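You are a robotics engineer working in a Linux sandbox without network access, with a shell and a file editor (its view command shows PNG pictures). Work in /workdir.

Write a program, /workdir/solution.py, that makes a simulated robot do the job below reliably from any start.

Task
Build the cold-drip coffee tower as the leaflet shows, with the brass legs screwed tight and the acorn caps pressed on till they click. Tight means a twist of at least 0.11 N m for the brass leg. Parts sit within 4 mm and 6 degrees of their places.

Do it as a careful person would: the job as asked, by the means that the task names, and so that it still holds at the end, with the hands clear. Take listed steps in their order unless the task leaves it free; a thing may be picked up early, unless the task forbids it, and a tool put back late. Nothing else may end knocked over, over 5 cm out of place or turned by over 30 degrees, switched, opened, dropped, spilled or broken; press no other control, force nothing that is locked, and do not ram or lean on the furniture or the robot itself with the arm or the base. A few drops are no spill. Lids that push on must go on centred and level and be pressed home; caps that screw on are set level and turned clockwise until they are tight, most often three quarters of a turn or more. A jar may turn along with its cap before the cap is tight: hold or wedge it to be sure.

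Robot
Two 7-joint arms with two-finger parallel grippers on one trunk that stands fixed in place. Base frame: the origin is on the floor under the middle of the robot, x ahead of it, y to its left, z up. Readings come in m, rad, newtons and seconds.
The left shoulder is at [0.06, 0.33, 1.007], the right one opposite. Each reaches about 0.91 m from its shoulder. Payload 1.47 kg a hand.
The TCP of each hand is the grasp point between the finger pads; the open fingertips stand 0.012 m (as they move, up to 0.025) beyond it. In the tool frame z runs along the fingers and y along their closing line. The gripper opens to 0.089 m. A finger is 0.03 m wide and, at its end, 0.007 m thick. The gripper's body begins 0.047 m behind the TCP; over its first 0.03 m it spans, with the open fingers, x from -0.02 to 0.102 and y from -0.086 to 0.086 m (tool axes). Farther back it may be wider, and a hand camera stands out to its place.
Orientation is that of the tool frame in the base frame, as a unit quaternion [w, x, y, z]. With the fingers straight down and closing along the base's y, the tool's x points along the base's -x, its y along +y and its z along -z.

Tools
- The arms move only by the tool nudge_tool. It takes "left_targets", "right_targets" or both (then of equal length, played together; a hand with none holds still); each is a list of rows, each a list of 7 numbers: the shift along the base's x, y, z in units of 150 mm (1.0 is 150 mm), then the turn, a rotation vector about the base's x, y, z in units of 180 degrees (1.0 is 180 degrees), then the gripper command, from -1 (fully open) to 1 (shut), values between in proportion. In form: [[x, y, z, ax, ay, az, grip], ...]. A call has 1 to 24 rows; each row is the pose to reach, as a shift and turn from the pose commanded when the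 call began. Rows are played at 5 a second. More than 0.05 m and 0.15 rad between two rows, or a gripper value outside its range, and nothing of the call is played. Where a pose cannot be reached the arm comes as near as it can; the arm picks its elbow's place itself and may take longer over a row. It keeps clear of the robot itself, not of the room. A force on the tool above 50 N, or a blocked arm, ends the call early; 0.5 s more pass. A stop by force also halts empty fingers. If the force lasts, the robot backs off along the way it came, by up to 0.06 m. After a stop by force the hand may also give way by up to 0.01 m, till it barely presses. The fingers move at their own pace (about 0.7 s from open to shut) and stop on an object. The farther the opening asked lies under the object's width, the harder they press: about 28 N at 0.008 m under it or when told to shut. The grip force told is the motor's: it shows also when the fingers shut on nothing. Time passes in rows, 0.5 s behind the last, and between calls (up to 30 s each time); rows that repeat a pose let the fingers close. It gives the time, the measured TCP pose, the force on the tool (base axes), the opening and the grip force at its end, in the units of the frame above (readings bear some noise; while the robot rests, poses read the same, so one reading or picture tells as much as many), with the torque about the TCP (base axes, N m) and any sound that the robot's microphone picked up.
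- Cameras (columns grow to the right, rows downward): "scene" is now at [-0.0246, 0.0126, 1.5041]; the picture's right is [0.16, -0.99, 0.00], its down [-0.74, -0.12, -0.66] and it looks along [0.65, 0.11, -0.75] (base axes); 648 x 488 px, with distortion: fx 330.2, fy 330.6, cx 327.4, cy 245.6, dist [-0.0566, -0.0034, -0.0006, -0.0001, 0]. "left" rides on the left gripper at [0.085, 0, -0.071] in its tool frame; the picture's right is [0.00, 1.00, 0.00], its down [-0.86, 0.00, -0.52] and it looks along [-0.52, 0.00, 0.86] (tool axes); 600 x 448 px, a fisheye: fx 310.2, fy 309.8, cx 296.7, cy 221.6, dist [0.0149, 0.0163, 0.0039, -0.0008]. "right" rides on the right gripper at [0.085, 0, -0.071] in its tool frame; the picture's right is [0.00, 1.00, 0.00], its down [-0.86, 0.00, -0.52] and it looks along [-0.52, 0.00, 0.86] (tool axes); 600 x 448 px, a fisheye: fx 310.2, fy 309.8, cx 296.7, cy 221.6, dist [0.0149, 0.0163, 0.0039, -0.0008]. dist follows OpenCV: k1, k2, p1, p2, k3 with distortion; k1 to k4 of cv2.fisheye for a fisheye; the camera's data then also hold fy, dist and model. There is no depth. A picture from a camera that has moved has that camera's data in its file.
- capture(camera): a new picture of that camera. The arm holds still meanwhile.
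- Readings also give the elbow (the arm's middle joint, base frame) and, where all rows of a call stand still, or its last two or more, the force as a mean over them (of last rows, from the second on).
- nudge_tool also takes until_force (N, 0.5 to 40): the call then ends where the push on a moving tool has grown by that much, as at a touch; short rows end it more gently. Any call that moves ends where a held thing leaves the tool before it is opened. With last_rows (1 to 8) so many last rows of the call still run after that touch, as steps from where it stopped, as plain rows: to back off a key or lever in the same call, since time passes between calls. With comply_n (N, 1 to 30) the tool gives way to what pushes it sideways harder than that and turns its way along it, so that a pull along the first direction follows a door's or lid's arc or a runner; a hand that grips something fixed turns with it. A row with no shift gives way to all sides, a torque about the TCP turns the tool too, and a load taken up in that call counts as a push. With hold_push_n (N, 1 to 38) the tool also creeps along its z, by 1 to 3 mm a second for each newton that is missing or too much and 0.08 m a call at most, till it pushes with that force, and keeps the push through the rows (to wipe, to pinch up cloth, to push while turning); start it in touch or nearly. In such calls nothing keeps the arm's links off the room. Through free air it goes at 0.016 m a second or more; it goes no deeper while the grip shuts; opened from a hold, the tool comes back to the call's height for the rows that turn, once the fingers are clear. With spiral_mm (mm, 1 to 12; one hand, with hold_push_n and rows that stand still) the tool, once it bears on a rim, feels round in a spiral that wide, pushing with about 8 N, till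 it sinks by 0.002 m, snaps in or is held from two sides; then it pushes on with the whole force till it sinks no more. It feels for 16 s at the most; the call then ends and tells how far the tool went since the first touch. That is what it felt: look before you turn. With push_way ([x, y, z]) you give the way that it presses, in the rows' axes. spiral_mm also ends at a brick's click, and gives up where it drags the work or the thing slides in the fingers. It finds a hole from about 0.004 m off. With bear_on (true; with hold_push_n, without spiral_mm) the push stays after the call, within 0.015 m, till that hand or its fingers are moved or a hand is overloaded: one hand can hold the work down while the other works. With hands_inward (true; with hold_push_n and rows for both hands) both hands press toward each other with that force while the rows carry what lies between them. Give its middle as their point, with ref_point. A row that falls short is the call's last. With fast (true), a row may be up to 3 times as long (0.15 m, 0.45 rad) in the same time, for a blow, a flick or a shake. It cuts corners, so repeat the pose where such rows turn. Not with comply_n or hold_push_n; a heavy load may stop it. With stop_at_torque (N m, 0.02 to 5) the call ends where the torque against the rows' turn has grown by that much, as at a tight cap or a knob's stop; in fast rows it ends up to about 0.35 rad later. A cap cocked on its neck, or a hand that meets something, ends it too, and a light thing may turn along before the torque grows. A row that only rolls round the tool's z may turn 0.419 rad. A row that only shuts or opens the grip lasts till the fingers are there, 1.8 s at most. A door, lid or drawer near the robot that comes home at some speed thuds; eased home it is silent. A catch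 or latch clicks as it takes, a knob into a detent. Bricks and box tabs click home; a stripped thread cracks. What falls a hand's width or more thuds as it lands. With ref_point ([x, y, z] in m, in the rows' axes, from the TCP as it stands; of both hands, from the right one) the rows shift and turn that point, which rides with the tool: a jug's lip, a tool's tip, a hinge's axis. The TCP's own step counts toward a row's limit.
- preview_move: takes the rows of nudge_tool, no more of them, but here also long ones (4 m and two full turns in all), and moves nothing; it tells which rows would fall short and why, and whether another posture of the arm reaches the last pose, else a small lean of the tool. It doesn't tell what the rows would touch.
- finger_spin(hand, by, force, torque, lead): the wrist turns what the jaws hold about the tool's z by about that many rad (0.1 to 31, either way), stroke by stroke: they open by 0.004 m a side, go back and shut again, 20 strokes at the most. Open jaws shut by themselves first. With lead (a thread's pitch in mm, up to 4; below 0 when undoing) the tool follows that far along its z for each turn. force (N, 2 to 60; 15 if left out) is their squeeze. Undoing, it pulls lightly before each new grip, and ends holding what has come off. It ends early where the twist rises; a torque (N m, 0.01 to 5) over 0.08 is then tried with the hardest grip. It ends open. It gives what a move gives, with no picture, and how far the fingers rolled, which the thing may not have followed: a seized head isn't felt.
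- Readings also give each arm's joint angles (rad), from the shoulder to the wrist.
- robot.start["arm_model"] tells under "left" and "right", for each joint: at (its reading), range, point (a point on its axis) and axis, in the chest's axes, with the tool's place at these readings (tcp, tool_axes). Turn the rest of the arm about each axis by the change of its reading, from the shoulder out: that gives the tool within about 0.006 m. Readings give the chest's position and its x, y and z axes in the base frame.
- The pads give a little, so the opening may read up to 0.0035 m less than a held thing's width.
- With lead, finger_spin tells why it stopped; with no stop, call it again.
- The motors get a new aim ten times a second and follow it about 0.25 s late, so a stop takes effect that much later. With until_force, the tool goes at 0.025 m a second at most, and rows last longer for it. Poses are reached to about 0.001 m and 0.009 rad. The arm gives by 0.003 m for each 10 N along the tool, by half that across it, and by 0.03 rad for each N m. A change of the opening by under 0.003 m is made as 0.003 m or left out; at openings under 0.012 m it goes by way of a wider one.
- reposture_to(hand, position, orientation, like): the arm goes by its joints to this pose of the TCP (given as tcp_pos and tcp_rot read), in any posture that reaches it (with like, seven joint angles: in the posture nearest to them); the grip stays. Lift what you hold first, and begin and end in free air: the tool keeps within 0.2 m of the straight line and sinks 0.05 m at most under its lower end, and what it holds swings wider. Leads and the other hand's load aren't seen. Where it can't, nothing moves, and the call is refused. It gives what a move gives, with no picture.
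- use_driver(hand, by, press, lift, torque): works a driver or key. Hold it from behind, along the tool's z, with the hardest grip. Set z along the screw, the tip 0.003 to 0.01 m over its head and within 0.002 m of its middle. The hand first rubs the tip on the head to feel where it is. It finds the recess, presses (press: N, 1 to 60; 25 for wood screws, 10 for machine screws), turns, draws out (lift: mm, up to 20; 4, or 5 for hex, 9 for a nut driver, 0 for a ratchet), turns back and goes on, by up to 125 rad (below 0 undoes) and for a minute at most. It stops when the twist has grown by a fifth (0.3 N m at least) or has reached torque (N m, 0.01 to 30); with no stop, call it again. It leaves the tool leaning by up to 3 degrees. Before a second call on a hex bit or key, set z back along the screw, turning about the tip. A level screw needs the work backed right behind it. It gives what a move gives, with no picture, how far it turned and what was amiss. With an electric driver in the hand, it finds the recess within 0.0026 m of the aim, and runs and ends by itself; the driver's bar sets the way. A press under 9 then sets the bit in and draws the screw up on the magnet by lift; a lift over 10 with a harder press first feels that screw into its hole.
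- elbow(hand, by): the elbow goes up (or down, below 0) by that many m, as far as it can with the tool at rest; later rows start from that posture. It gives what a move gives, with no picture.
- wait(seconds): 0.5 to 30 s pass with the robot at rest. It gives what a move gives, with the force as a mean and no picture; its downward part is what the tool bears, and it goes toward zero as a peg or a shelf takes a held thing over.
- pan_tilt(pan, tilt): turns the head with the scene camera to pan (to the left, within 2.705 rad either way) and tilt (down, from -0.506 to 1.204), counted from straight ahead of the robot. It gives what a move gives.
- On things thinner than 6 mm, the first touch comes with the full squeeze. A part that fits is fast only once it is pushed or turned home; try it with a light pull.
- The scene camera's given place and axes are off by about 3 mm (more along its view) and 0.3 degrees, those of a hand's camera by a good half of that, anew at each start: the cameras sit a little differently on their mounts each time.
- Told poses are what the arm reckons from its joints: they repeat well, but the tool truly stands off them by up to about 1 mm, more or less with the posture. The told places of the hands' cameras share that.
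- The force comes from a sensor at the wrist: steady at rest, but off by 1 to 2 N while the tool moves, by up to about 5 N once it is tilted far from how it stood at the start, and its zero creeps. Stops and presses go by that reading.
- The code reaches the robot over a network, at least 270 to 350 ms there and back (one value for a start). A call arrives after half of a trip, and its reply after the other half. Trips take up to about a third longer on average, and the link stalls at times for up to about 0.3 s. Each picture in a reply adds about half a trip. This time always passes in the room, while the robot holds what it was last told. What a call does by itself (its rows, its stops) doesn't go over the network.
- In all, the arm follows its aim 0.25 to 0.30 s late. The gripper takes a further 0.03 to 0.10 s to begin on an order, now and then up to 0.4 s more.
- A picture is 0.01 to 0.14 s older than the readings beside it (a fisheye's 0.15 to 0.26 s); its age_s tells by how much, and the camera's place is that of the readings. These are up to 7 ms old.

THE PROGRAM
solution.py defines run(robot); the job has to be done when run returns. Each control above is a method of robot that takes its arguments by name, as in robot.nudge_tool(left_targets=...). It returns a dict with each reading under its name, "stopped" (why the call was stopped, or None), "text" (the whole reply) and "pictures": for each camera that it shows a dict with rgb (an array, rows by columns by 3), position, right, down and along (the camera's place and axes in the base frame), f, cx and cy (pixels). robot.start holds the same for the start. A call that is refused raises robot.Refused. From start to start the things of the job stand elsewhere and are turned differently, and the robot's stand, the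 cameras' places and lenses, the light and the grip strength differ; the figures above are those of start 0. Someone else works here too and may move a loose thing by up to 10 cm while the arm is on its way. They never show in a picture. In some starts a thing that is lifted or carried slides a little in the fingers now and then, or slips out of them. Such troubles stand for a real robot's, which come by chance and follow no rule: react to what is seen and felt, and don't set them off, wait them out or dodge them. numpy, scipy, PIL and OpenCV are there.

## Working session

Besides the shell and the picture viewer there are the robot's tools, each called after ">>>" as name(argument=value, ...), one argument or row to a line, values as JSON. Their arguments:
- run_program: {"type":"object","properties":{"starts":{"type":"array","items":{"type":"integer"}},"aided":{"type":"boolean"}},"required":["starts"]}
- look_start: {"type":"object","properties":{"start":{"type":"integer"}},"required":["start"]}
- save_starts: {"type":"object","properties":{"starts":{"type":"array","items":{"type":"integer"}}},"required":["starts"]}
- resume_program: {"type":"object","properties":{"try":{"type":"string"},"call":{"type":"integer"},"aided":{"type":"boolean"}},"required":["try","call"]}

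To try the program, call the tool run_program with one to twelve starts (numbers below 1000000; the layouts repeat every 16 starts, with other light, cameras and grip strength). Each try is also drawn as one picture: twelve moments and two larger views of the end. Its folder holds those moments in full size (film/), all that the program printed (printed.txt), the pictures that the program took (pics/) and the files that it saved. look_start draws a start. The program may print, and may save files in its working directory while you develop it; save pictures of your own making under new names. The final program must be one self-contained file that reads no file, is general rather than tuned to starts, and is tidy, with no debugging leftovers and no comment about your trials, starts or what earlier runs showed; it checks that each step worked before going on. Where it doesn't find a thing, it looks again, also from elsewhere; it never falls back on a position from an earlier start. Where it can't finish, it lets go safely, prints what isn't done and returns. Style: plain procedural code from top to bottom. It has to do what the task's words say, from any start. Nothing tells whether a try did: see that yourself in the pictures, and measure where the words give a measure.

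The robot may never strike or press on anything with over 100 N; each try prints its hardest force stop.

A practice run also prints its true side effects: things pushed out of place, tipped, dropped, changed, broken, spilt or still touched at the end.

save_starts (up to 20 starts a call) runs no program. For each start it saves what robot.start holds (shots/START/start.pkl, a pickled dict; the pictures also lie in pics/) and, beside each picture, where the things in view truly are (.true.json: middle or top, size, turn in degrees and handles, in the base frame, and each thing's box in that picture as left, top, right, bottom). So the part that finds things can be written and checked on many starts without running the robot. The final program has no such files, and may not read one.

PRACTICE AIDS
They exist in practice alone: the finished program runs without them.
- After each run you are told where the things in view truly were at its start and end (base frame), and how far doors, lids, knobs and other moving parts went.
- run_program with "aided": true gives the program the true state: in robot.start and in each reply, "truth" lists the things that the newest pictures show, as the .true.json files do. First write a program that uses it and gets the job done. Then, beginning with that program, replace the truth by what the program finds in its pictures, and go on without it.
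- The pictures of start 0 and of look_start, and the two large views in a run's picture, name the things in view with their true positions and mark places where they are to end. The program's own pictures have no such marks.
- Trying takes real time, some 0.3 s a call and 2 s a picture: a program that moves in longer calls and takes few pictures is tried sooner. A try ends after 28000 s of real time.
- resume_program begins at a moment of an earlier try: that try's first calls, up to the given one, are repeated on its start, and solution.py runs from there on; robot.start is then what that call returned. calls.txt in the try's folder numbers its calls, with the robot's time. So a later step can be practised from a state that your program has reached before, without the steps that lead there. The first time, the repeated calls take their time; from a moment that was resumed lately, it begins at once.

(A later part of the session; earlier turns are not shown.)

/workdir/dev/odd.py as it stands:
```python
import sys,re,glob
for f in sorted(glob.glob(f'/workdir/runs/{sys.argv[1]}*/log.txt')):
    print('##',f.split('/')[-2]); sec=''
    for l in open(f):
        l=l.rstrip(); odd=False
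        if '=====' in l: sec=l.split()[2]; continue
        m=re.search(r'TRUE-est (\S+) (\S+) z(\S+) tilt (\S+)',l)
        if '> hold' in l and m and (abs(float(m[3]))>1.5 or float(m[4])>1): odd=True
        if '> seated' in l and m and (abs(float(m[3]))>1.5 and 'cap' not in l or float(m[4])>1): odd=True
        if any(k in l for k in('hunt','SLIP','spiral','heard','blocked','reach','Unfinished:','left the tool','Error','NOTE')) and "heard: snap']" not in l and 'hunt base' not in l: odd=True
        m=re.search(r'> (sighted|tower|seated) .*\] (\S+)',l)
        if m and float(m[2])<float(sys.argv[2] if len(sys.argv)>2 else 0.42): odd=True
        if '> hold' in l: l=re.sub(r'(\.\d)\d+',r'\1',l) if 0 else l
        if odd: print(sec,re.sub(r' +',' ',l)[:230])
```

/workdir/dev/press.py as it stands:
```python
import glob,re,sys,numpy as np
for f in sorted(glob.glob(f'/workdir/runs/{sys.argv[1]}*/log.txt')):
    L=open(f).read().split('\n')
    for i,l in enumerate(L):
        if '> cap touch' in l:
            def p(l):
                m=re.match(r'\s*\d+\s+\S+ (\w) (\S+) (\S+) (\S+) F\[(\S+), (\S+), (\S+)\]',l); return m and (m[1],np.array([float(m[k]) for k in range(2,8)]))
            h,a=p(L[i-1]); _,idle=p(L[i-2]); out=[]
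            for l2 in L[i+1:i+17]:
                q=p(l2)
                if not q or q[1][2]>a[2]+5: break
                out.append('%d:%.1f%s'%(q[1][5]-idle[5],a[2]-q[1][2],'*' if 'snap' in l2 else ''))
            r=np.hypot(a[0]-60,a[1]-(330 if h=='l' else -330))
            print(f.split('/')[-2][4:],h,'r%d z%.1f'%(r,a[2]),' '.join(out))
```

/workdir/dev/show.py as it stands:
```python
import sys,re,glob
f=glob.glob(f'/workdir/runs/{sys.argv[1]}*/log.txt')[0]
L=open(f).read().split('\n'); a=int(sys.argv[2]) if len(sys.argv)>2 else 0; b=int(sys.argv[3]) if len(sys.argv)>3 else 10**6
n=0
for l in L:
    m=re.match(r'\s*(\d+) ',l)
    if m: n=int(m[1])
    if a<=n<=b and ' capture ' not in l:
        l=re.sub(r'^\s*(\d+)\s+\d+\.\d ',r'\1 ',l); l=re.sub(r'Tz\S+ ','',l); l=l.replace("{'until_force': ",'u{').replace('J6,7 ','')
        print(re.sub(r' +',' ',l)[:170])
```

>>> run_program(
  starts=[57,58,63,51,50,61,56,59],
  aided=true,
)

```text
start 57: the program ran to its end; ended at 1411 s after 537 calls; force stops 0; side effects: none; picture: runs/029_start57/film.png
truly, at the start (base frame, m): coffee tower base middle [0.605, 0.107, 0.77], turned -111.0 degrees; wide-hole shelf middle [0.495, 0.433, 0.785], turned -92.0 degrees; narrow-hole shelf middle [0.659, 0.428, 0.785], turned -92.0 degrees; black post middle [0.465, -0.112, 0.819], turned -87.0 degrees; black post middle [0.545, -0.108, 0.819], turned -87.0 degrees; black post middle [0.625, -0.104, 0.819], turned -87.0 degrees; black post middle [0.705, -0.1, 0.819], turned -87.0 degrees; cold brew carafe middle [0.479, -0.289, 0.801], turned -87.0 degrees; grounds cup middle [0.589, -0.294, 0.795], turned -87.0 degrees; stem filter middle [0.551, -0.166, 0.802], turned 85.0 degrees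; drip tank middle [0.709, -0.275, 0.811], turned -87.0 degrees; drip tank lid middle [0.667, -0.176, 0.777], turned -87.0 degrees; brass leg middle [0.453, 0.298, 0.832], turned -92.0 degrees; brass leg middle [0.533, 0.295, 0.832], turned -92.0 degrees; brass leg middle [0.612, 0.293, 0.832], turned -92.0 degrees; brass leg middle [0.692, 0.29, 0.832], turned -92.0 degrees
truly, at the end (base frame, m): coffee tower base middle [0.517, 0.092, 0.77], turned -109.0 degrees; wide-hole shelf middle [0.518, 0.092, 0.895], turned 71.0 degrees; narrow-hole shelf middle [0.518, 0.091, 1.002], turned 71.0 degrees; black post middle [0.453, 0.053, 0.959], turned -71.0 degrees; black post middle [0.543, 0.021, 0.959], turned -87.0 degrees; black post middle [0.492, 0.162, 0.959], turned -49.0 degrees; black post middle [0.582, 0.13, 0.959], turned -63.0 degrees; cold brew carafe middle [0.518, 0.091, 0.819], turned -27.0 degrees; grounds cup middle [0.518, 0.091, 0.913], turned -48.0 degrees; stem filter middle [0.518, 0.091, 0.924], turned 75.0 degrees; drip tank middle [0.519, 0.091, 1.034], turned -49.0 degrees; drip tank lid middle [0.519, 0.091, 1.093], turned -60.0 degrees; brass leg middle [0.543, 0.021, 0.85], turned -117.0 degrees; brass leg middle [0.582, 0.13, 0.85], turned -104.0 degrees; brass leg middle [0.453, 0.053, 0.85], turned -120.0 degrees; brass leg middle [0.491, 0.162, 0.85], turned -102.0 degrees
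The tower is built.

start 58: the program ran to its end; ended at 1492 s after 558 calls; force stops 0; side effects: none; picture: runs/029_start58/film.png
truly, at the start (base frame, m): coffee tower base middle [0.583, 0.004, 0.77], turned 49.0 degrees; wide-hole shelf middle [0.494, 0.368, 0.785], turned -92.0 degrees; narrow-hole shelf middle [0.658, 0.362, 0.785], turned -92.0 degrees; black post middle [0.48, -0.2, 0.819], turned -84.0 degrees; black post middle [0.56, -0.192, 0.819], turned -84.0 degrees; black post middle [0.639, -0.185, 0.819], turned -84.0 degrees; black post middle [0.719, -0.177, 0.819], turned -84.0 degrees; cold brew carafe middle [0.503, -0.377, 0.801], turned -84.0 degrees; grounds cup middle [0.613, -0.376, 0.795], turned -84.0 degrees; stem filter middle [0.55, -0.296, 0.802], turned -84.0 degrees; drip tank middle [0.731, -0.351, 0.811], turned -84.0 degrees; drip tank lid middle [0.684, -0.255, 0.777], turned -84.0 degrees; brass leg middle [0.451, 0.234, 0.832], turned -92.0 degrees; brass leg middle [0.531, 0.231, 0.832], turned -92.0 degrees; brass leg middle [0.611, 0.228, 0.832], turned -92.0 degrees; brass leg middle [0.691, 0.225, 0.832], turned -92.0 degrees
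truly, at the end (base frame, m): coffee tower base middle [0.506, 0.017, 0.77], turned 52.0 degrees; wide-hole shelf middle [0.507, 0.016, 0.895], turned -128.0 degrees; narrow-hole shelf middle [0.506, 0.017, 1.002], turned -128.0 degrees; black post middle [0.433, 0.001, 0.959], turned -60.0 degrees; black post middle [0.508, -0.059, 0.959], turned -46.0 degrees; black post middle [0.504, 0.092, 0.959], turned -46.0 degrees; black post middle [0.58, 0.033, 0.959], turned -63.0 degrees; cold brew carafe middle [0.506, 0.018, 0.819], turned -27.0 degrees; grounds cup middle [0.507, 0.017, 0.913], turned -42.0 degrees; stem filter middle [0.507, 0.016, 0.924], turned -50.0 degrees; drip tank middle [0.506, 0.017, 1.034], turned -44.0 degrees; drip tank lid middle [0.506, 0.016, 1.093], turned -53.0 degrees; brass leg middle [0.58, 0.033, 0.85], turned -100.0 degrees; brass leg middle [0.508, -0.058, 0.85], turned -116.0 degrees; brass leg middle [0.504, 0.092, 0.85], turned -101.0 degrees; brass leg middle [0.432, 0.001, 0.85], turned -115.0 degrees
The tower is built.

start 63: the program ran to its end; ended at 1430 s after 541 calls; force stops 0; side effects: none; picture: runs/029_start63/film.png
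truly, at the start (base frame, m): coffee tower base middle [0.66, 0.079, 0.77], turned 92.0 degrees; wide-hole shelf middle [0.529, 0.433, 0.785], turned -84.0 degrees; narrow-hole shelf middle [0.692, 0.448, 0.785], turned -84.0 degrees; black post middle [0.477, -0.094, 0.819], turned -90.0 degrees; black post middle [0.557, -0.093, 0.819], turned -90.0 degrees; black post middle [0.637, -0.093, 0.819], turned -90.0 degrees; black post middle [0.717, -0.093, 0.819], turned -90.0 degrees; cold brew carafe middle [0.483, -0.272, 0.801], turned -90.0 degrees; grounds cup middle [0.593, -0.281, 0.795], turned -90.0 degrees; stem filter middle [0.537, -0.195, 0.802], turned -90.0 degrees; drip tank middle [0.713, -0.268, 0.811], turned -90.0 degrees; drip tank lid middle [0.675, -0.167, 0.777], turned -90.0 degrees; brass leg middle [0.504, 0.294, 0.832], turned -84.0 degrees; brass leg middle [0.584, 0.301, 0.832], turned -84.0 degrees; brass leg middle [0.663, 0.309, 0.832], turned -84.0 degrees; brass leg middle [0.743, 0.317, 0.832], turned -84.0 degrees
truly, at the end (base frame, m): coffee tower base middle [0.54, 0.101, 0.77], turned 92.0 degrees; wide-hole shelf middle [0.539, 0.101, 0.895], turned 92.0 degrees; narrow-hole shelf middle [0.54, 0.101, 1.002], turned 92.0 degrees; black post middle [0.494, 0.041, 0.959], turned -78.0 degrees; black post middle [0.59, 0.044, 0.959], turned -80.0 degrees; black post middle [0.49, 0.157, 0.959], turned -64.0 degrees; black post middle [0.586, 0.161, 0.959], turned -67.0 degrees; cold brew carafe middle [0.54, 0.1, 0.819], turned -10.0 degrees; grounds cup middle [0.54, 0.1, 0.913], turned -53.0 degrees; stem filter middle [0.539, 0.1, 0.924], turned -65.0 degrees; drip tank middle [0.54, 0.1, 1.034], turned -54.0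 degrees; drip tank lid middle [0.541, 0.1, 1.093], turned -63.0 degrees; brass leg middle [0.59, 0.044, 0.85], turned -105.0 degrees; brass leg middle [0.586, 0.16, 0.85], turned -97.0 degrees; brass leg middle [0.494, 0.041, 0.85], turned -112.0 degrees; brass leg middle [0.49, 0.157, 0.85], turned -103.0 degrees
The tower is built.

start 51: the program ran to its end; ended at 1399 s after 536 calls; force stops 0; side effects: none; picture: runs/029_start51/film.png
truly, at the start (base frame, m): coffee tower base middle [0.658, 0.083, 0.77], turned -6.0 degrees; wide-hole shelf middle [0.531, 0.413, 0.785], turned -87.0 degrees; narrow-hole shelf middle [0.695, 0.422, 0.785], turned -87.0 degrees; black post middle [0.479, -0.117, 0.819], turned -83.0 degrees; black post middle [0.559, -0.108, 0.819], turned -83.0 degrees; black post middle [0.638, -0.098, 0.819], turned -83.0 degrees; black post middle [0.718, -0.088, 0.819], turned -83.0 degrees; cold brew carafe middle [0.506, -0.293, 0.801], turned -83.0 degrees; grounds cup middle [0.617, -0.29, 0.795], turned -83.0 degrees; stem filter middle [0.552, -0.211, 0.802], turned -83.0 degrees; drip tank middle [0.734, -0.262, 0.811], turned -83.0 degrees; drip tank lid middle [0.685, -0.166, 0.777], turned -83.0 degrees; brass leg middle [0.501, 0.275, 0.832], turned -87.0 degrees; brass leg middle [0.58, 0.28, 0.832], turned -87.0 degrees; brass leg middle [0.66, 0.284, 0.832], turned -87.0 degrees; brass leg middle [0.74, 0.289, 0.832], turned -87.0 degrees
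truly, at the end (base frame, m): coffee tower base middle [0.544, 0.074, 0.77], turned -3.0 degrees; wide-hole shelf middle [0.543, 0.073, 0.895], turned 177.0 degrees; narrow-hole shelf middle [0.544, 0.074, 1.002], turned 177.0 degrees; black post middle [0.483, 0.03, 0.959], turned -69.0 degrees; black post middle [0.488, 0.125, 0.959], turned -60.0 degrees; black post middle [0.599, 0.023, 0.959], turned -60.0 degrees; black post middle [0.604, 0.119, 0.959], turned -65.0 degrees; cold brew carafe middle [0.544, 0.075, 0.819], turned -94.0 degrees; grounds cup middle [0.544, 0.074, 0.913], turned -47.0 degrees; stem filter middle [0.544, 0.074, 0.924], turned -57.0 degrees; drip tank middle [0.544, 0.075, 1.034], turned -48.0 degrees; drip tank lid middle [0.544, 0.075, 1.093], turned -59.0 degrees; brass leg middle [0.599, 0.023, 0.85], turned -105.0 degrees; brass leg middle [0.604, 0.119, 0.85], turned -99.0 degrees; brass leg middle [0.483, 0.03, 0.85], turned -115.0 degrees; brass leg middle [0.489, 0.125, 0.85], turned -105.0 degrees
The tower is built.

start 50: the program ran to its end; ended at 1493 s after 550 calls; force stops 0; side effects: none; picture: runs/029_start50/film.png
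truly, at the start (base frame, m): coffee tower base middle [0.702, 0.135, 0.77], turned 109.0 degrees; wide-hole shelf middle [0.552, 0.441, 0.785], turned -83.0 degrees; narrow-hole shelf middle [0.715, 0.462, 0.785], turned -83.0 degrees; black post middle [0.529, -0.04, 0.819], turned -92.0 degrees; black post middle [0.609, -0.042, 0.819], turned -92.0 degrees; black post middle [0.689, -0.044, 0.819], turned -92.0 degrees; black post middle [0.769, -0.047, 0.819], turned -92.0 degrees; cold brew carafe middle [0.528, -0.218, 0.801], turned -92.0 degrees; grounds cup middle [0.638, -0.231, 0.795], turned -92.0 degrees; stem filter middle [0.586, -0.143, 0.802], turned -92.0 degrees; drip tank middle [0.758, -0.222, 0.811], turned -92.0 degrees; drip tank lid middle [0.725, -0.12, 0.777], turned -92.0 degrees; brass leg middle [0.532, 0.301, 0.832], turned -83.0 degrees; brass leg middle [0.611, 0.311, 0.832], turned -83.0 degrees; brass leg middle [0.691, 0.322, 0.832], turned -83.0 degrees; brass leg middle [0.77, 0.332, 0.832], turned -83.0 degrees
truly, at the end (base frame, m): coffee tower base middle [0.566, 0.119, 0.77], turned 112.0 degrees; wide-hole shelf middle [0.566, 0.119, 0.895], turned 113.0 degrees; narrow-hole shelf middle [0.566, 0.12, 1.002], turned 112.0 degrees; black post middle [0.544, 0.048, 0.959], turned -86.0 degrees; black post middle [0.499, 0.155, 0.959], turned -72.0 degrees; black post middle [0.633, 0.084, 0.959], turned -80.0 degrees; black post middle [0.589, 0.192, 0.959], turned -68.0 degrees; cold brew carafe middle [0.566, 0.119, 0.819], turned 7.0 degrees; grounds cup middle [0.565, 0.119, 0.913], turned -60.0 degrees; stem filter middle [0.566, 0.12, 0.924], turned -69.0 degrees; drip tank middle [0.566, 0.119, 1.034],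 turned -61.0 degrees; drip tank lid middle [0.566, 0.119, 1.093], turned -67.0 degrees; brass leg middle [0.633, 0.084, 0.85], turned -97.0 degrees; brass leg middle [0.544, 0.048, 0.85], turned -107.0 degrees; brass leg middle [0.588, 0.191, 0.85], turned -91.0 degrees; brass leg middle [0.5, 0.155, 0.85], turned -100.0 degrees
The tower is built.

start 61: the program ran to its end; ended at 1437 s after 546 calls; force stops 0; side effects: none; picture: runs/029_start61/film.png
truly, at the start (base frame, m): coffee tower base middle [0.652, 0.204, 0.77], turned -148.0 degrees; wide-hole shelf middle [0.593, 0.526, 0.785], turned -90.0 degrees; narrow-hole shelf middle [0.757, 0.526, 0.785], turned -90.0 degrees; black post middle [0.525, 0.01, 0.819], turned -90.0 degrees; black post middle [0.605, 0.01, 0.819], turned -90.0 degrees; black post middle [0.685, 0.01, 0.819], turned -90.0 degrees; black post middle [0.765, 0.01, 0.819], turned -90.0 degrees; cold brew carafe middle [0.53, -0.168, 0.801], turned -90.0 degrees; grounds cup middle [0.64, -0.178, 0.795], turned -90.0 degrees; stem filter middle [0.585, -0.092, 0.802], turned -90.0 degrees; drip tank middle [0.76, -0.165, 0.811], turned -90.0 degrees; drip tank lid middle [0.723, -0.064, 0.777], turned -90.0 degrees; brass leg middle [0.555, 0.39, 0.832], turned -90.0 degrees; brass leg middle [0.635, 0.39, 0.832], turned -90.0 degrees; brass leg middle [0.715, 0.39, 0.832], turned -90.0 degrees; brass leg middle [0.795, 0.39, 0.832], turned -90.0 degrees
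truly, at the end (base frame, m): coffee tower base middle [0.569, 0.177, 0.77], turned -145.0 degrees; wide-hole shelf middle [0.57, 0.176, 0.895], turned -145.0 degrees; narrow-hole shelf middle [0.569, 0.177, 1.002], turned -146.0 degrees; black post middle [0.548, 0.104, 0.959], turned -85.0 degrees; black post middle [0.494, 0.183, 0.959], turned -72.0 degrees; black post middle [0.644, 0.171, 0.959], turned -78.0 degrees; black post middle [0.59, 0.249, 0.959], turned -68.0 degrees; cold brew carafe middle [0.569, 0.178, 0.819], turned -76.0 degrees; grounds cup middle [0.569, 0.177, 0.913], turned -60.0 degrees; stem filter middle [0.569, 0.177, 0.924], turned -69.0 degrees; drip tank middle [0.569, 0.178, 1.034], turned -59.0 degrees; drip tank lid middle [0.569, 0.177, 1.093], turned -67.0 degrees; brass leg middle [0.644, 0.17, 0.85], turned -113.0 degrees; brass leg middle [0.548, 0.104, 0.85], turned -121.0 degrees; brass leg middle [0.589, 0.249, 0.85], turned -99.0 degrees; brass leg middle [0.494, 0.183, 0.85], turned -106.0 degrees
The tower is built.

start 56: the program ran to its end; ended at 1463 s after 555 calls; force stops 0; side effects: none; picture: runs/029_start56/film.png
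truly, at the start (base frame, m): coffee tower base middle [0.71, 0.077, 0.77], turned 26.0 degrees; wide-hole shelf middle [0.605, 0.396, 0.785], turned -84.0 degrees; narrow-hole shelf middle [0.768, 0.413, 0.785], turned -84.0 degrees; black post middle [0.567, -0.158, 0.819], turned -87.0 degrees; black post middle [0.647, -0.153, 0.819], turned -87.0 degrees; black post middle [0.727, -0.148, 0.819], turned -87.0 degrees; black post middle [0.807, -0.144, 0.819], turned -87.0 degrees; cold brew carafe middle [0.583, -0.335, 0.801], turned -87.0 degrees; grounds cup middle [0.693, -0.339, 0.795], turned -87.0 degrees; stem filter middle [0.665, -0.255, 0.802], turned -128.0 degrees; drip tank middle [0.812, -0.319, 0.811], turned -87.0 degrees; drip tank lid middle [0.769, -0.22, 0.777], turned -87.0 degrees; brass leg middle [0.581, 0.257, 0.832], turned -84.0 degrees; brass leg middle [0.66, 0.265, 0.832], turned -84.0 degrees; brass leg middle [0.74, 0.273, 0.832], turned -84.0 degrees; brass leg middle [0.819, 0.281, 0.832], turned -84.0 degrees
truly, at the end (base frame, m): coffee tower base middle [0.596, 0.042, 0.77], turned 26.0 degrees; wide-hole shelf middle [0.595, 0.042, 0.895], turned 26.0 degrees; narrow-hole shelf middle [0.595, 0.042, 1.002], turned -154.0 degrees; black post middle [0.565, -0.027, 0.959], turned -75.0 degrees; black post middle [0.522, 0.059, 0.959], turned -75.0 degrees; black post middle [0.669, 0.025, 0.959], turned -72.0 degrees; black post middle [0.626, 0.111, 0.959], turned -66.0 degrees; cold brew carafe middle [0.596, 0.042, 0.819], turned -55.0 degrees; grounds cup middle [0.595, 0.041, 0.913], turned -40.0 degrees; stem filter middle [0.594, 0.042, 0.924], turned -106.0 degrees; drip tank middle [0.595, 0.042, 1.034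], turned -53.0 degrees; drip tank lid middle [0.595, 0.042, 1.093], turned -66.0 degrees; brass leg middle [0.669, 0.025, 0.85], turned -101.0 degrees; brass leg middle [0.565, -0.027, 0.85], turned -111.0 degrees; brass leg middle [0.626, 0.111, 0.85], turned -97.0 degrees; brass leg middle [0.522, 0.059, 0.85], turned -108.0 degrees
The tower is built.

start 59: the program ran to its end; ended at 1411 s after 544 calls; force stops 0; side effects: none; picture: runs/029_start59/film.png
truly, at the start (base frame, m): coffee tower base middle [0.662, 0.045, 0.77], turned 83.0 degrees; wide-hole shelf middle [0.585, 0.401, 0.785], turned -95.0 degrees; narrow-hole shelf middle [0.748, 0.386, 0.785], turned -95.0 degrees; black post middle [0.529, -0.175, 0.819], turned -85.0 degrees; black post middle [0.609, -0.168, 0.819], turned -85.0 degrees; black post middle [0.689, -0.161, 0.819], turned -85.0 degrees; black post middle [0.768, -0.154, 0.819], turned -85.0 degrees; cold brew carafe middle [0.55, -0.351, 0.801], turned -85.0 degrees; grounds cup middle [0.66, -0.352, 0.795], turned -85.0 degrees; stem filter middle [0.598, -0.271, 0.802], turned -85.0 degrees; drip tank middle [0.779, -0.328, 0.811], turned -85.0 degrees; drip tank lid middle [0.733, -0.231, 0.777], turned -85.0 degrees; brass leg middle [0.535, 0.269, 0.832], turned -95.0 degrees; brass leg middle [0.614, 0.262, 0.832], turned -95.0 degrees; brass leg middle [0.694, 0.254, 0.832], turned -95.0 degrees; brass leg middle [0.774, 0.247, 0.832], turned -95.0 degrees
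truly, at the end (base frame, m): coffee tower base middle [0.579, 0.042, 0.77], turned 85.0 degrees; wide-hole shelf middle [0.579, 0.041, 0.895], turned 86.0 degrees; narrow-hole shelf middle [0.58, 0.042, 1.002], turned -95.0 degrees; black post middle [0.526, -0.012, 0.959], turned -70.0 degrees; black post middle [0.622, -0.019, 0.959], turned -73.0 degrees; black post middle [0.536, 0.103, 0.959], turned -58.0 degrees; black post middle [0.632, 0.096, 0.959], turned -63.0 degrees; cold brew carafe middle [0.58, 0.042, 0.819], turned -1.0 degrees; grounds cup middle [0.579, 0.041, 0.913], turned -48.0 degrees; stem filter middle [0.579, 0.041, 0.924], turned -56.0 degrees; drip tank middle [0.581, 0.042, 1.034], turned -49.0 degrees; drip tank lid middle [0.581, 0.043, 1.093], turned -58.0 degrees; brass leg middle [0.622, -0.02, 0.85], turned -118.0 degrees; brass leg middle [0.632, 0.096, 0.85], turned -109.0 degrees; brass leg middle [0.526, -0.012, 0.85], turned -123.0 degrees; brass leg middle [0.536, 0.104, 0.85], turned -110.0 degrees
The tower is built.
```

```bash
cd /workdir && python3 dev/odd.py 029 | cut -c1-200; python3 dev/press.py 029 | cut -c1-200 | head -50
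```

```text
## 029_start50
set_carafe  > hold carafe [-0.5 -0.4 -0.5 0. 7.2] 0.5625 [ 0.2 -0.3 3.3 0. 8.1] 0.7326 TRUE-est -0.6 -0.2 z2.8 tilt 0
ost3  > hold black post [ 0.1 -0.4 0.1 0. -0.9] 0.5129 [-0. -0.4 0. 0. -2.1] 0.5236 TRUE-est 1.5 -0.4 z-0.7 tilt 2
lay_narrow_shelf  > hold narrow-hole shelf [-0.6 0. -0. -1.4 -1.6] 0.781 [-0.6 0. -0.1 -1.3 -2.8] 0.7821 TRUE-est -0.9 0.6 z-1.7 tilt 1 yaw -0.3
cap3  > sighted acorn cap [-1.4 6.5 0. 0. ] 0.02382
cap3  > hunt acorn cap 0.8525 [ 0.5385 -0.1365 0.761 0. ] False other 0
set_tank  > hold drip tank [ 1.4 -0.3 -0.5 0. -5.1] 0.5834 [ 0.5 -0.3 -4.3 0. -13.9] 0.6837 TRUE-est 0.6 0.7 z-6.7 tilt 2
## 029_start51
set_filter  > hold stem filter [ 0.4 0.4 0.1 0. -1.2] 0.5855 [ 1.2 -0.1 1.1 0. -3. ] 0.6841 TRUE-est 2.1 0.3 z-0.9 tilt 2
ost4  > hold black post [ 0.5 -0.3 -0.3 0. -2.3] 0.5291 [ 0.2 -0.3 -0.7 0. -5.6] 0.5332 TRUE-est 0.8 0.3 z-1.7 tilt 2
ost2  > NOTE pushed [0.1 0.3 1. ]
set_tank  > hold drip tank [-0. -0.3 1.3 0. -2. ] 0.6181 [ 0.5 -0.3 2.5 0. 1. ] 0.6326 TRUE-est -0.4 1.2 z-1.8 tilt 0
set_tank  > hold drip tank [ 0. -0.4 1.5 0. -1.2] 0.6953 [ 0.8 -0.2 3.2 0. 3.2] 0.6992 TRUE-est 1.3 0.3 z-1.9 tilt 1
set_lid  > hold lid [ 0.4 -0.2 -0.1 0. -1.4] 0.693 [ 0.1 -0.4 0.9 0. -21.8] 0.7413 TRUE-est 0.8 0.8 z-1.8 tilt 2
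## 029_start56
leg2  > NOTE pushed [0.2 0.1 3.3]
leg2  128 478.6 l 625.8 110.8 891.0 F[-3.2, 1.8, 1.1] Tz-0.01 gap17.1 J6,7 [1.1, 0.1] {'hold_push_n': 8, 'spiral_mm': 4} row 3 (left hand): it sank and bears again, or is held from two sides ['the lef
leg2  > after spiral [-1. 1.2 3.2]
leg2  > NOTE not home
leg2  > hold brass leg [-0.1 -0. -0. 0. -0. ] 0.3892 [-1.1 0. -4. 0. 6. ] 0.6517 TRUE-est -0.9 -0.4 z-2.4 tilt 1
leg2  > NOTE slid 6.718
lay_wide_shelf  > hold wide-hole shelf [ 0.2 -0. 0.3 6.6 -2.9] 0.8343 [ 0.2 0. 0.4 6.5 -3.6] 0.8331 TRUE-est -0.4 -0.0 z-1.6 tilt 0 yaw -0.5
ost3  > hold black post [ 0.2 -0.1 0.4 0. -4.8] 0.5321 [ -0.2 -0.1 -0.2 0. -10.4] 0.5277 TRUE-est 0.8 -0.1 z-1.1 tilt 2
lay_narrow_shelf  > hold narrow-hole shelf [ 0.3 0.1 0.6 3.1 -4.2] 0.7482 [ 0.3 0.1 0.5 4. -7.4] 0.7427 TRUE-est 0.0 0.5 z-1.7 tilt 0 yaw -0.6
set_tank  > hold drip tank [ 0.4 -0.4 1.4 0. 1.2] 0.672 [ 0.7 -0.5 2.4 0. 2. ] 0.6685 TRUE-est -0.7 0.2 z-2.0 tilt 0
set_lid  > hold lid [ 0. -0.2 -0.3 0. -1.9] 0.5488 [ -0.4 -0.3 0.4 0. -24.4] 0.568 TRUE-est 1.1 0.1 z-2.5 tilt 3
## 029_start57
ost1  > NOTE pushed [-0.5 0.3 0.4]
set_tank  > hold drip tank [0.4 0. 1.5 0. 1.9] 0.6709 [1. 0. 2.9 0. 5.7] 0.6825 TRUE-est 1.1 1.2 z-3.0 tilt 3
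set_lid  > hold lid [-0. 0. -0.5 0. -0.4] 0.7609 [ 1.1 0. 1. 0. -26.2] 0.7179 TRUE-est 2.3 0.6 z-2.2 tilt 4
## 029_start58
leg4  > hold brass leg [ 0.1 -0.1 -0. 0. -0.4] 0.1704 [ 0.8 -0.2 -12.3 0. -6.1] 0.6996 TRUE-est 0.5 0.2 z-13.0 tilt 0
leg4  > NOTE slid 26.21
leg4  > NOTE set back
leg4  > SLIPPED
leg4  > hunt brass leg 0.7536 [0.4515 0.2339 0.761 0. ] False other 0
leg4  > hold brass leg [ 0.4 -0.1 -0.1 0. -1.4] 0.5054 [-0.1 -0.1 -2.3 0. 1.8] 0.745 TRUE-est -0.3 0.1 z-1.7 tilt 0
leg4  > NOTE pushed [0.3 0.2 2.6]
leg4  90 227.2 l 582.6 33.9 890.3 F[-13.3, 0.2, 10.4] Tz0.0 gap17.3 J6,7 [1.1, 0.1] {'hold_push_n': 8, 'spiral_mm': 4} ['the left tool went since the first touch: [0.0007, 0.0072, -0.0004]']
leg4  > after spiral [0.3 8. 1.7]
leg3  > NOTE pushed [ 0. -0.6 3.6]
leg3  118 377.9 l 507.5 -57.9 887.6 F[-3.2, 1.3, 1.4] Tz0.0 gap17.3 J6,7 [1.0, 0.1] {'hold_push_n': 8, 'spiral_mm': 4} row 3 (left hand): it sank and bears again, or is held from two sides ['the left 
leg3  > after spiral [ 1.9 -0.4 0. ]
leg2  > NOTE pushed [ 0.5 -0.6 3.1]
leg2  147 528.1 l 507.5 91.2 886.7 F[0.1, 0.0, 0.7] Tz0.01 gap17.3 J6,7 [0.9, 0.1] {'hold_push_n': 8, 'spiral_mm': 4} row 3 (left hand): it sank and bears again, or is held from two sides ['the left t
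leg2  > after spiral [-2.7 -1.2 -1.1]
leg1  > NOTE pushed [ 0.6 -0.2 3.7]
leg1  176 687.5 l 432.6 0.6 887.4 F[0.7, 0.0, 0.6] Tz-0.02 gap17.3 J6,7 [0.9, 0.1] {'hold_push_n': 8, 'spiral_mm': 4} row 3 (left hand): it sank and bears again, or is held from two sides ['the left t
leg1  > after spiral [ 2. -3.4 0. ]
set_carafe  > hold carafe [-0.5 0.1 -0.8 0. 5. ] 0.5708 [-0.7 0.2 -1.1 0. 6.7] 0.5752 TRUE-est 0.4 -0.1 z4.2 tilt 0
## 029_start59
lay_narrow_shelf  > hold narrow-hole shelf [ 0. 0.2 0.8 -1.4 -0.4] 0.7714 [ 0. 0.2 0.8 -1.9 -0.7] 0.7718 TRUE-est -0.2 0.5 z-1.9 tilt 1 yaw -0.0
set_tank  > hold drip tank [ 0.3 -0.2 0.9 0. -1. ] 0.6756 [ 0.9 -0.4 2.4 0. 3.2] 0.6879 TRUE-est 1.4 0.0 z-2.7 tilt 2
## 029_start61
lay_narrow_shelf  > hold narrow-hole shelf [-0.1 0.2 1.5 -1.1 -2.2] 0.7883 [-0.1 0.2 1.5 -1.1 -4.1] 0.7792 TRUE-est 0.3 1.2 z-2.2 tilt 0 yaw 0.1
set_lid  > hold lid [ 0.2 -0.5 0.3 0. -0.7] 0.7119 [ 0. -0.5 0.3 0. -5.3] 0.7095 TRUE-est 0.6 0.3 z-2.0 tilt 2
## 029_start63
set_filter  > hold stem filter [ 0.5 0.1 0.3 0. -0.6] 0.7439 [1.1 0.1 0.9 0. 3.5] 0.7413 TRUE-est 1.2 0.9 z-1.2 tilt 2
ost4  > hold black post [-0.4 -0.1 0. 0. 2.1] 0.4651 [-0.5 -0.1 -0.1 0. 3.6] 0.4786 TRUE-est 1.1 0.6 z-0.3 tilt 2
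ost3  > hold black post [ 0.1 -0. 0.9 0. -5. ] 0.5707 [ 0.3 -0. 1. 0. -8. ] 0.5598 TRUE-est 1.0 0.5 z-1.1 tilt 3
ost2  > hold black post [ 0.1 -0.1 0.6 0. -3.5] 0.6041 [ 0.3 -0.2 0.8 0. -4.6] 0.5971 TRUE-est 0.2 0.4 z-1.1 tilt 2
ost1  > NOTE pushed [ 0.3 -0.1 0.2]
set_tank  > hold drip tank [ 0.2 -0.2 1.4 0. -0.5] 0.7402 [ 0.7 -0.2 2.6 0. 0.3] 0.7478 TRUE-est 0.4 1.0 z-1.7 tilt 1
start50 l r547 z1052.4 5:0.1 9:0.3 13:0.4 16:1.3*
start50 l r632 z1055.5 5:0.2 8:0.3 11:0.3 15:0.4 16:1.3*
start50 l r473 z1052.4 6:0.2 9:0.4 12:1.2*
start50 l r560 z1052.4 4:0.0 9:0.2 12:0.3 17:0.3 20:1.3*
start51 l r583 z1053.5 4:0.1 8:0.2 12:0.1 17:0.2 21:0.3 24:1.3*
start51 l r621 z1053.4 5:0.1 9:0.2 12:0.2 17:0.4 20:0.5 23:1.3*
start51 l r475 z1053.6 4:0.2 9:0.3 14:0.4 18:0.7 22:1.4*
start51 l r519 z1053.4 5:0.1 9:0.1 13:0.2 19:0.2 21:1.1*
start56 r r588 z1053.0 4:0.1 10:0.3 14:0.4 19:1.4*
start56 l r607 z1053.4 4:0.1 9:0.3 13:0.2 18:0.3 22:0.4 25:1.5*
start56 l r688 z1056.4 5:0.1 8:0.1 12:0.1 15:0.3 17:1.2*
start56 l r536 z1053.4 4:0.2 10:0.3 14:0.5 18:1.4*
start57 l r559 z1053.5 4:0.1 8:0.3 12:0.3 15:1.5*
start57 l r464 z1053.2 4:0.1 10:0.2 14:0.1 19:0.2 23:0.3 27:1.3*
start57 l r573 z1053.4 5:0.1 8:0.2 12:0.3 17:0.5 20:0.5 25:0.6 28:1.5*
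start57 l r481 z1053.4 5:0.1 9:0.2 13:0.4 17:1.4*
start58 r r523 z1053.3 4:0.1 9:0.2 13:0.3 18:0.5 21:0.5 25:1.5*
start58 l r598 z1053.1 5:0.1 8:0.2 12:0.3 16:1.3*
start58 l r503 z1053.2 5:0.2 9:0.3 13:0.4 18:1.3*
start58 l r497 z1053.2 4:0.2 10:0.3 14:0.4 18:1.3*
start59 r r649 z1056.2 3:0.1 8:0.1 10:0.2 14:0.2 17:0.3 21:0.4 24:1.5*
start59 r r563 z1053.2 5:0.1 8:0.3 12:0.5 16:1.4*
start59 l r617 z1053.2 4:0.1 8:0.2 12:0.3 16:0.4 20:0.5 22:1.3*
start59 l r527 z1053.2 4:0.1 9:0.2 13:0.4 17:1.4*
start61 l r536 z1054.4 5:0.1 9:0.4 12:1.2*
start61 l r605 z1054.6 3:0.1 8:0.3 12:0.3 16:0.6 19:1.3*
start61 l r457 z1054.5 4:0.1 10:0.5 14:0.6 19:0.9 23:1.7*
start61 l r537 z1054.5 5:0.1 8:0.2 12:0.2 18:0.2 22:0.3 24:1.5*
start63 l r553 z1053.0 4:-0.1 9:0.0 13:0.1 18:0.1 20:1.2*
start63 l r463 z1053.2 5:0.2 9:0.4 13:0.5 18:1.6*
start63 l r602 z1053.0 4:0.0 9:0.1 12:0.2 16:0.3 20:0.3 23:1.1*
start63 l r521 z1053.1 5:0.0 9:0.1 13:0.2 18:0.4 21:1.2*
```

View /workdir/runs/029_start61/film.png

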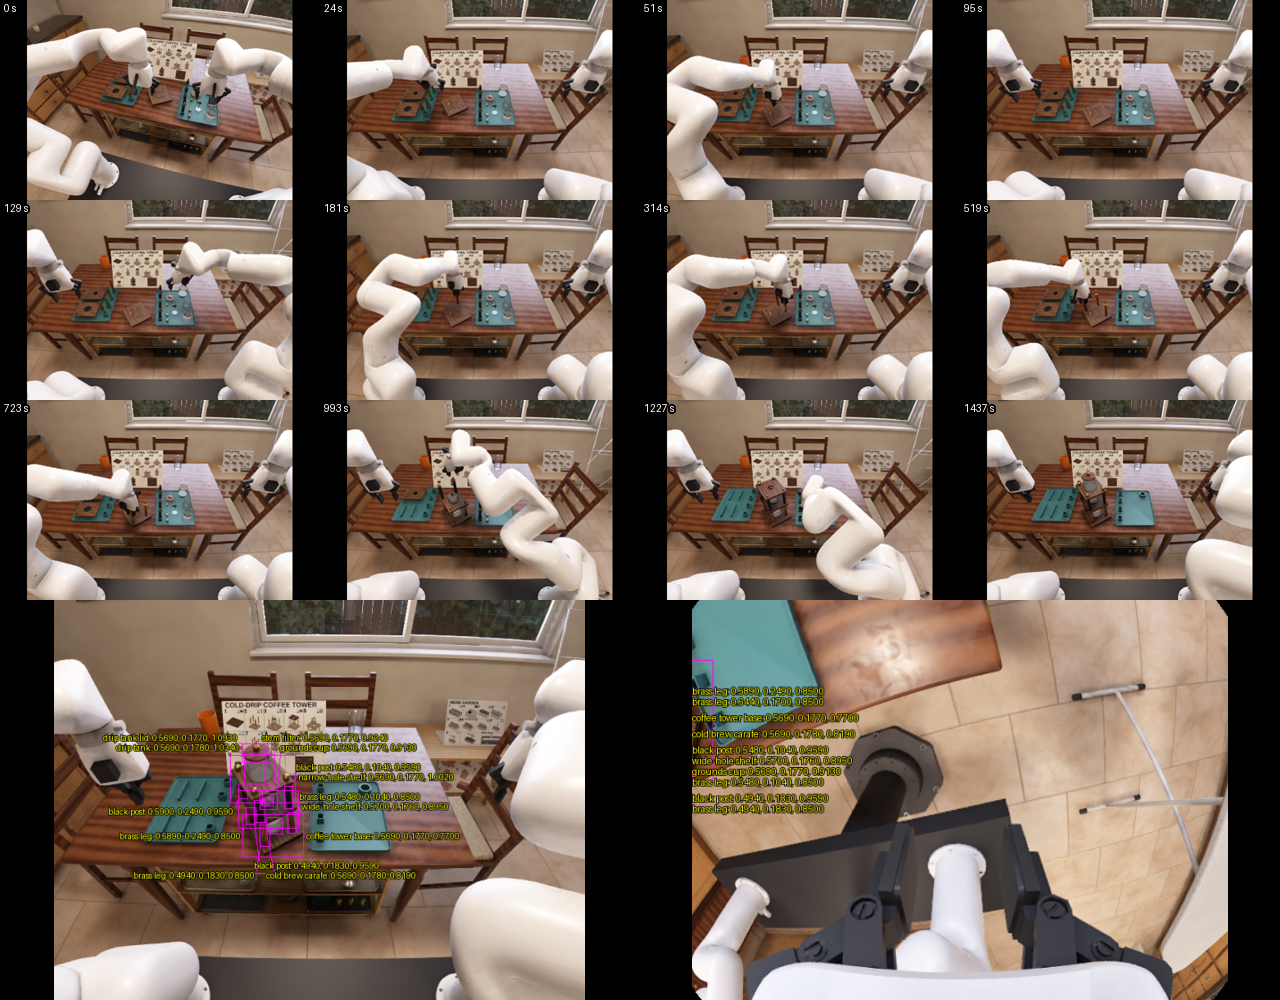

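```bash
cd /workdir && python3 dev/show.py 029_start58 60 130; grep -h mount runs/029*/log.txt
```

```text
60 l 451.0 233.9 948.5 F[0.0, 0.0, 0.1] gap39.4 [1.0, -0.0] 
61 l 451.4 233.6 865.6 F[-0.2, -0.2, 0.2] gap39.4 [0.8, 0.0] u{3} 
62 l 451.4 233.5 865.9 F[0.3, 0.1, 0.1] gap39.4 [0.8, 0.0] 
 > sighted brass leg [0. 0.2 0. 0. ] 0.8304 TRUE-est -0.1 0.3 z0.0 tilt 0
64 l 451.4 233.5 865.9 F[0.0, -0.1, 0.0] gap39.4 [0.8, 0.0] 
65 l 451.4 233.5 866.0 F[0.2, -0.4, 0.1] gap17.7 [0.8, 0.0] 
66 l 450.7 234.0 906.0 F[0.0, -0.1, -1.1] gap17.3 [0.9, -0.0] 
 > hold brass leg [ 0.1 -0.1 -0. 0. -0.4] 0.1704 [ 0.8 -0.2 -12.3 0. -6.1] 0.6996 TRUE-est 0.5 0.2 z-13.0 tilt 0
 > NOTE slid 26.21
 > NOTE set back
68 l 451.4 233.5 878.9 F[-0.1, 0.3, 0.5] gap17.3 [0.8, 0.0] u{4} row 12 (left hand): TOUCH 
 > SLIPPED
69 l 451.4 233.5 878.9 F[0.2, 0.2, 0.2] gap39.4 [0.8, 0.0] 
70 l 421.6 233.5 1000.1 F[-0.2, 0.0, 0.1] gap39.4 [0.9, -0.0] 
72 l 360.9 313.4 1000.1 F[0.1, -0.1, 0.1] gap39.4 [1.0, 0.0] 
 > hunt brass leg 0.7536 [0.4515 0.2339 0.761 0. ] False other 0
 > plan brass leg 0 take [ 0.4515 0.2339 0.866 -0.2408 0. ] put [ 0.5818 0.026 0.888 -0.5275 0. ] turns 0 0
74 l 451.3 233.9 948.1 F[0.0, 0.0, -0.2] gap39.4 [1.0, -0.0] 
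 > sighted brass leg [-0.1 -0. 0. 0. ] 0.7495 TRUE-est -0.4 0.2 z0.0 tilt 0
76 l 451.2 233.9 948.1 F[-0.1, -0.1, -0.1] gap39.4 [1.0, -0.0] 
77 l 450.9 233.7 865.7 F[0.1, -0.1, 0.0] gap39.4 [0.8, -0.0] u{3} 
78 l 451.1 233.7 866.1 F[0.0, 0.1, 0.2] gap39.4 [0.8, -0.0] 
 > sighted brass leg [-0.1 -0. 0. 0. ] 0.823 TRUE-est -0.3 0.2 z0.0 tilt 0
80 l 451.1 233.7 866.1 F[0.3, 0.1, 0.4] gap39.4 [0.8, -0.0] 
81 l 451.1 233.7 866.1 F[0.0, -0.1, 0.2] gap17.3 [0.8, -0.0] 
82 l 451.6 233.5 906.4 F[0.1, 0.2, -1.1] gap17.3 [0.9, 0.0] 
83 l 581.8 26.1 925.9 F[0.1, 0.1, -1.2] gap17.3 [1.2, 0.1] 
 > hold brass leg [ 0.4 -0.1 -0.1 0. -1.4] 0.5054 [-0.1 -0.1 -2.3 0. 1.8] 0.745 TRUE-est -0.3 0.1 z-1.7 tilt 0
85 l 581.7 25.9 903.0 F[0.0, 0.2, -0.9] gap17.3 [1.1, 0.1] u{4} 
86 l 581.5 26.0 903.1 F[0.1, 0.0, -0.7] gap17.3 [1.1, 0.1] 
87 l 581.4 26.3 895.3 F[0.0, 0.0, -0.9] gap17.3 [1.1, 0.1] u{4} 
88 l 581.7 26.7 890.8 F[0.4, -0.3, -1.9] gap17.3 [1.1, 0.1] u{4} row 4 (left hand): TOUCH 
 > over seat [0.3 0.3 2.6]
89 l 581.7 26.6 890.8 F[-0.7, 0.4, 0.3] gap17.3 [1.1, 0.1] u{9} row 5 (left hand): TOUCH 
 > NOTE pushed [0.3 0.2 2.6]
90 l 582.6 33.9 890.3 F[-13.3, 0.2, 10.4] gap17.3 [1.1, 0.1] {'hold_push_n': 8, 'spiral_mm': 4} ['the left tool went since the first touch: [0.0007, 0.0072, -0.0004]']
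91 l 581.7 34.4 889.9 F[-2.4, 1.3, 0.6] gap17.3 [1.1, 0.1] u{4} row 4 (left hand): TOUCH 
 > after spiral [0.3 8. 1.7]
92 l 581.0 34.5 887.0 F[0.0, 0.2, 0.0] gap26.9 [1.1, -2.9] {'by': 30, 'force': 15, 'torque': 0.17, 'lead': 1.0} ['fingers rolled: 18.85', 'strokes: 7']
93 l 581.6 34.2 886.2 F[0.1, 0.0, -0.1] gap27.5 [1.1, -1.8] {'by': 30, 'force': 15, 'torque': 0.17, 'lead': 1.0} the twist at the wrist rose to the torque asked for ['fin
 > rolled 24.26
94 l 581.6 34.2 886.2 F[0.0, -0.1, -0.2] gap17.7 [1.1, -1.8] 
95 l 581.6 34.3 886.2 F[-0.2, -0.4, -0.2] gap17.7 [1.1, -1.8] 
96 l 581.6 34.3 886.2 F[0.1, 0.0, 0.0] gap39.4 [1.1, -1.8] 
97 l 580.8 34.3 968.2 F[0.1, 0.0, -0.2] gap39.4 [1.3, -1.9] 
 > seated brass leg [-0.3 8.4 0. 0. ] 0.6233 TRUE-est 0.5 -0.5 z0.0 tilt 0
 > ===== leg3 call 98
 > plan brass leg 0 take [ 0.5313 0.2308 0.866 -0.2075 0. ] put [ 0.5047 -0.0607 0.888 -0.7208 0. ] turns 0 0
99 l 458.4 57.1 886.0 F[0.3, 0.1, -0.1] gap39.4 [0.9, -0.1] 
 > tower base [ 0.7 3. 0. -1. ] 0.4533 TRUE-est -0.1 0.4 z0.0 tilt 0 yaw 3.7
101 l 531.4 231.1 948.2 F[0.1, 0.0, 0.0] gap39.4 [1.1, 0.0] 
 > sighted brass leg [0.1 0.1 0. 0. ] 0.7429 TRUE-est -0.4 0.1 z0.0 tilt 0
103 l 531.4 231.0 948.2 F[0.0, 0.0, -0.1] gap39.4 [1.1, 0.0] 
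104 l 531.6 230.7 866.1 F[0.4, -0.2, 0.1] gap39.4 [0.8, 0.0] u{3} 
105 l 531.5 230.8 866.0 F[0.2, -0.1, -0.1] gap39.4 [0.8, 0.0] 
 > sighted brass leg [-0.2 -0.2 0. 0. ] 0.7994 TRUE-est -0.2 0.3 z0.0 tilt 0
107 l 531.5 230.8 866.0 F[0.3, 0.1, -0.1] gap39.4 [0.8, 0.0] 
108 l 531.5 230.8 866.0 F[0.3, 0.1, 0.2] gap17.7 [0.8, 0.0] 
109 l 531.3 230.4 905.9 F[0.2, -0.1, -1.2] gap17.7 [0.9, 0.0] 
 > hold brass leg [ 0.4 -0.2 0.5 0. -4.6] 0.6866 [ 0.4 -0.2 0.6 0. -6.1] 0.6808 TRUE-est -0.5 0.7 z-0.4 tilt 0
111 l 505.3 -57.9 926.1 F[0.2, 0.0, -1.1] gap17.7 [1.1, 0.1] 
 > hold brass leg [ 0.2 -0.2 0.4 0. -3.2] 0.718 [ 0. -0.2 0.3 0. -5. ] 0.7178 TRUE-est -0.1 -0.1 z-0.5 tilt 0
113 l 505.3 -57.2 901.7 F[0.0, -0.2, -1.1] gap17.7 [1.1, 0.1] u{4} 
114 l 505.4 -57.2 902.1 F[0.1, 0.0, -1.1] gap17.7 [1.1, 0.1] 
115 l 505.1 -57.6 895.4 F[0.1, 0.0, -1.1] gap17.7 [1.1, 0.1] u{4} 
116 l 505.5 -58.0 891.1 F[0.5, -0.3, 0.0] gap17.7 [1.1, 0.1] u{4} row 5 (left hand): TOUCH 
 > over seat [-0.1 -0.5 3.5]
117 l 505.6 -58.1 891.2 F[0.0, -0.1, 0.5] gap17.7 [1.1, 0.1] u{9} row 5 (left hand): TOUCH 
 > NOTE pushed [ 0. -0.6 3.6]
118 l 507.5 -57.9 887.6 F[-3.2, 1.3, 1.4] gap17.3 [1.0, 0.1] {'hold_push_n': 8, 'spiral_mm': 4} row 3 (left hand): it sank and bears again, or is held from two sides ['th
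119 l 507.5 -57.9 887.6 F[-2.1, 0.7, 1.1] gap17.3 [1.0, 0.1] u{4} row 3 (left hand): TOUCH 
 > after spiral [ 1.9 -0.4 0. ]
120 l 507.5 -57.2 885.9 F[0.2, 0.0, 0.1] gap26.9 [1.1, -2.9] {'by': 30, 'force': 15, 'torque': 0.17, 'lead': 1.0} ['fingers rolled: 18.85', 'strokes: 7']
121 l 507.7 -57.8 884.9 F[0.1, -0.2, 0.1] gap27.5 [1.1, -1.9] {'by': 30, 'force': 15, 'torque': 0.17, 'lead': 1.0} the twist at the wrist rose to the torque asked for ['f
 > rolled 24.26
122 l 507.6 -57.8 884.9 F[-0.2, -0.1, 0.2] gap17.3 [1.1, -1.9] 
123 l 507.6 -57.8 884.9 F[-0.1, -0.2, 0.1] gap17.3 [1.1, -1.9] 
124 l 507.6 -57.8 884.9 F[-0.1, -0.1, -0.1] gap39.4 [1.1, -1.9] 
125 l 507.8 -57.5 967.3 F[0.1, -0.1, -0.1] gap39.4 [1.3, -1.9] 
 > seated brass leg [ 2.1 -0.2 0. 0. ] 0.7395 TRUE-est 0.5 -0.2 z0.0 tilt 0
 > ===== leg2 call 126
 > plan brass leg 0 take [ 0.6113 0.2277 0.866 -0.1835 0. ] put [ 0.5109 0.0929 0.888 -0.4842 0. ] turns 0 0
127 l 474.8 3.3 919.8 F[0.1, -0.4, -0.1] gap39.4 [1.0, -0.7] 
128 l 450.3 48.4 886.4 F[0.0, -0.1, 0.0] gap39.4 [0.9, 0.2] 
 > tower base [ 0.7 -0.9 0. 16.4] 0.486 TRUE-est -2.8 1.2 z0.0 tilt 0 yaw 1.8
130 l 611.2 227.5 947.8 F[0.1, -0.1, 0.0] gap39.4 [1.1, 0.0] 
     > mount [ 1.3392  0.1909  2.6589  1.8214  2.0392 -0.7443]
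     > mount [ 1.453  -0.6515 -1.7034 -3.3102  4.6032  2.2384]
     > mount [ 1.0013 -1.0673  1.1577 -2.7396 -0.2177  4.1785]
     > mount [ 0.9954 -0.3378 -0.9816  0.7259 -2.269  -3.2267]
     > mount [ 0.66   -0.7975  0.8239 -3.6963  2.1881 -0.4481]
     > mount [-0.0956  1.3958 -2.262  -6.0584  1.0394  2.0326]
     > mount [ 0.9681 -1.0697 -0.555  -3.5903 -0.2235  1.8945]
     > mount [ 0.5207 -0.7132 -2.5725 -0.6278  1.2173  1.0799]
     > mount [ 0.0153  1.0861 -0.0401 -1.3291 -1.3158  0.5763]
     > mount [ 0.0029  1.0853 -2.8025 -5.0547  4.2146  1.2541]
     > mount [ 1.714  -0.295   0.6641  1.731   0.5137  0.4837]
     > mount [ 2.8748 -3.1125 -4.578  -0.2561  2.4714 -1.7079]
     > mount [ 0.114   0.0604 -1.4175 -3.86   -3.0331  4.5974]
     > mount [ 0.3177 -0.0598 -3.0965 -3.4857 -3.2237 -0.1088]
     > mount [-0.3437 -0.5154 -2.7959 -3.4593 -0.1786  0.4237]
     > mount [ 1.099   0.9786 -2.5234 -0.7446  0.5817 -0.5677]
```

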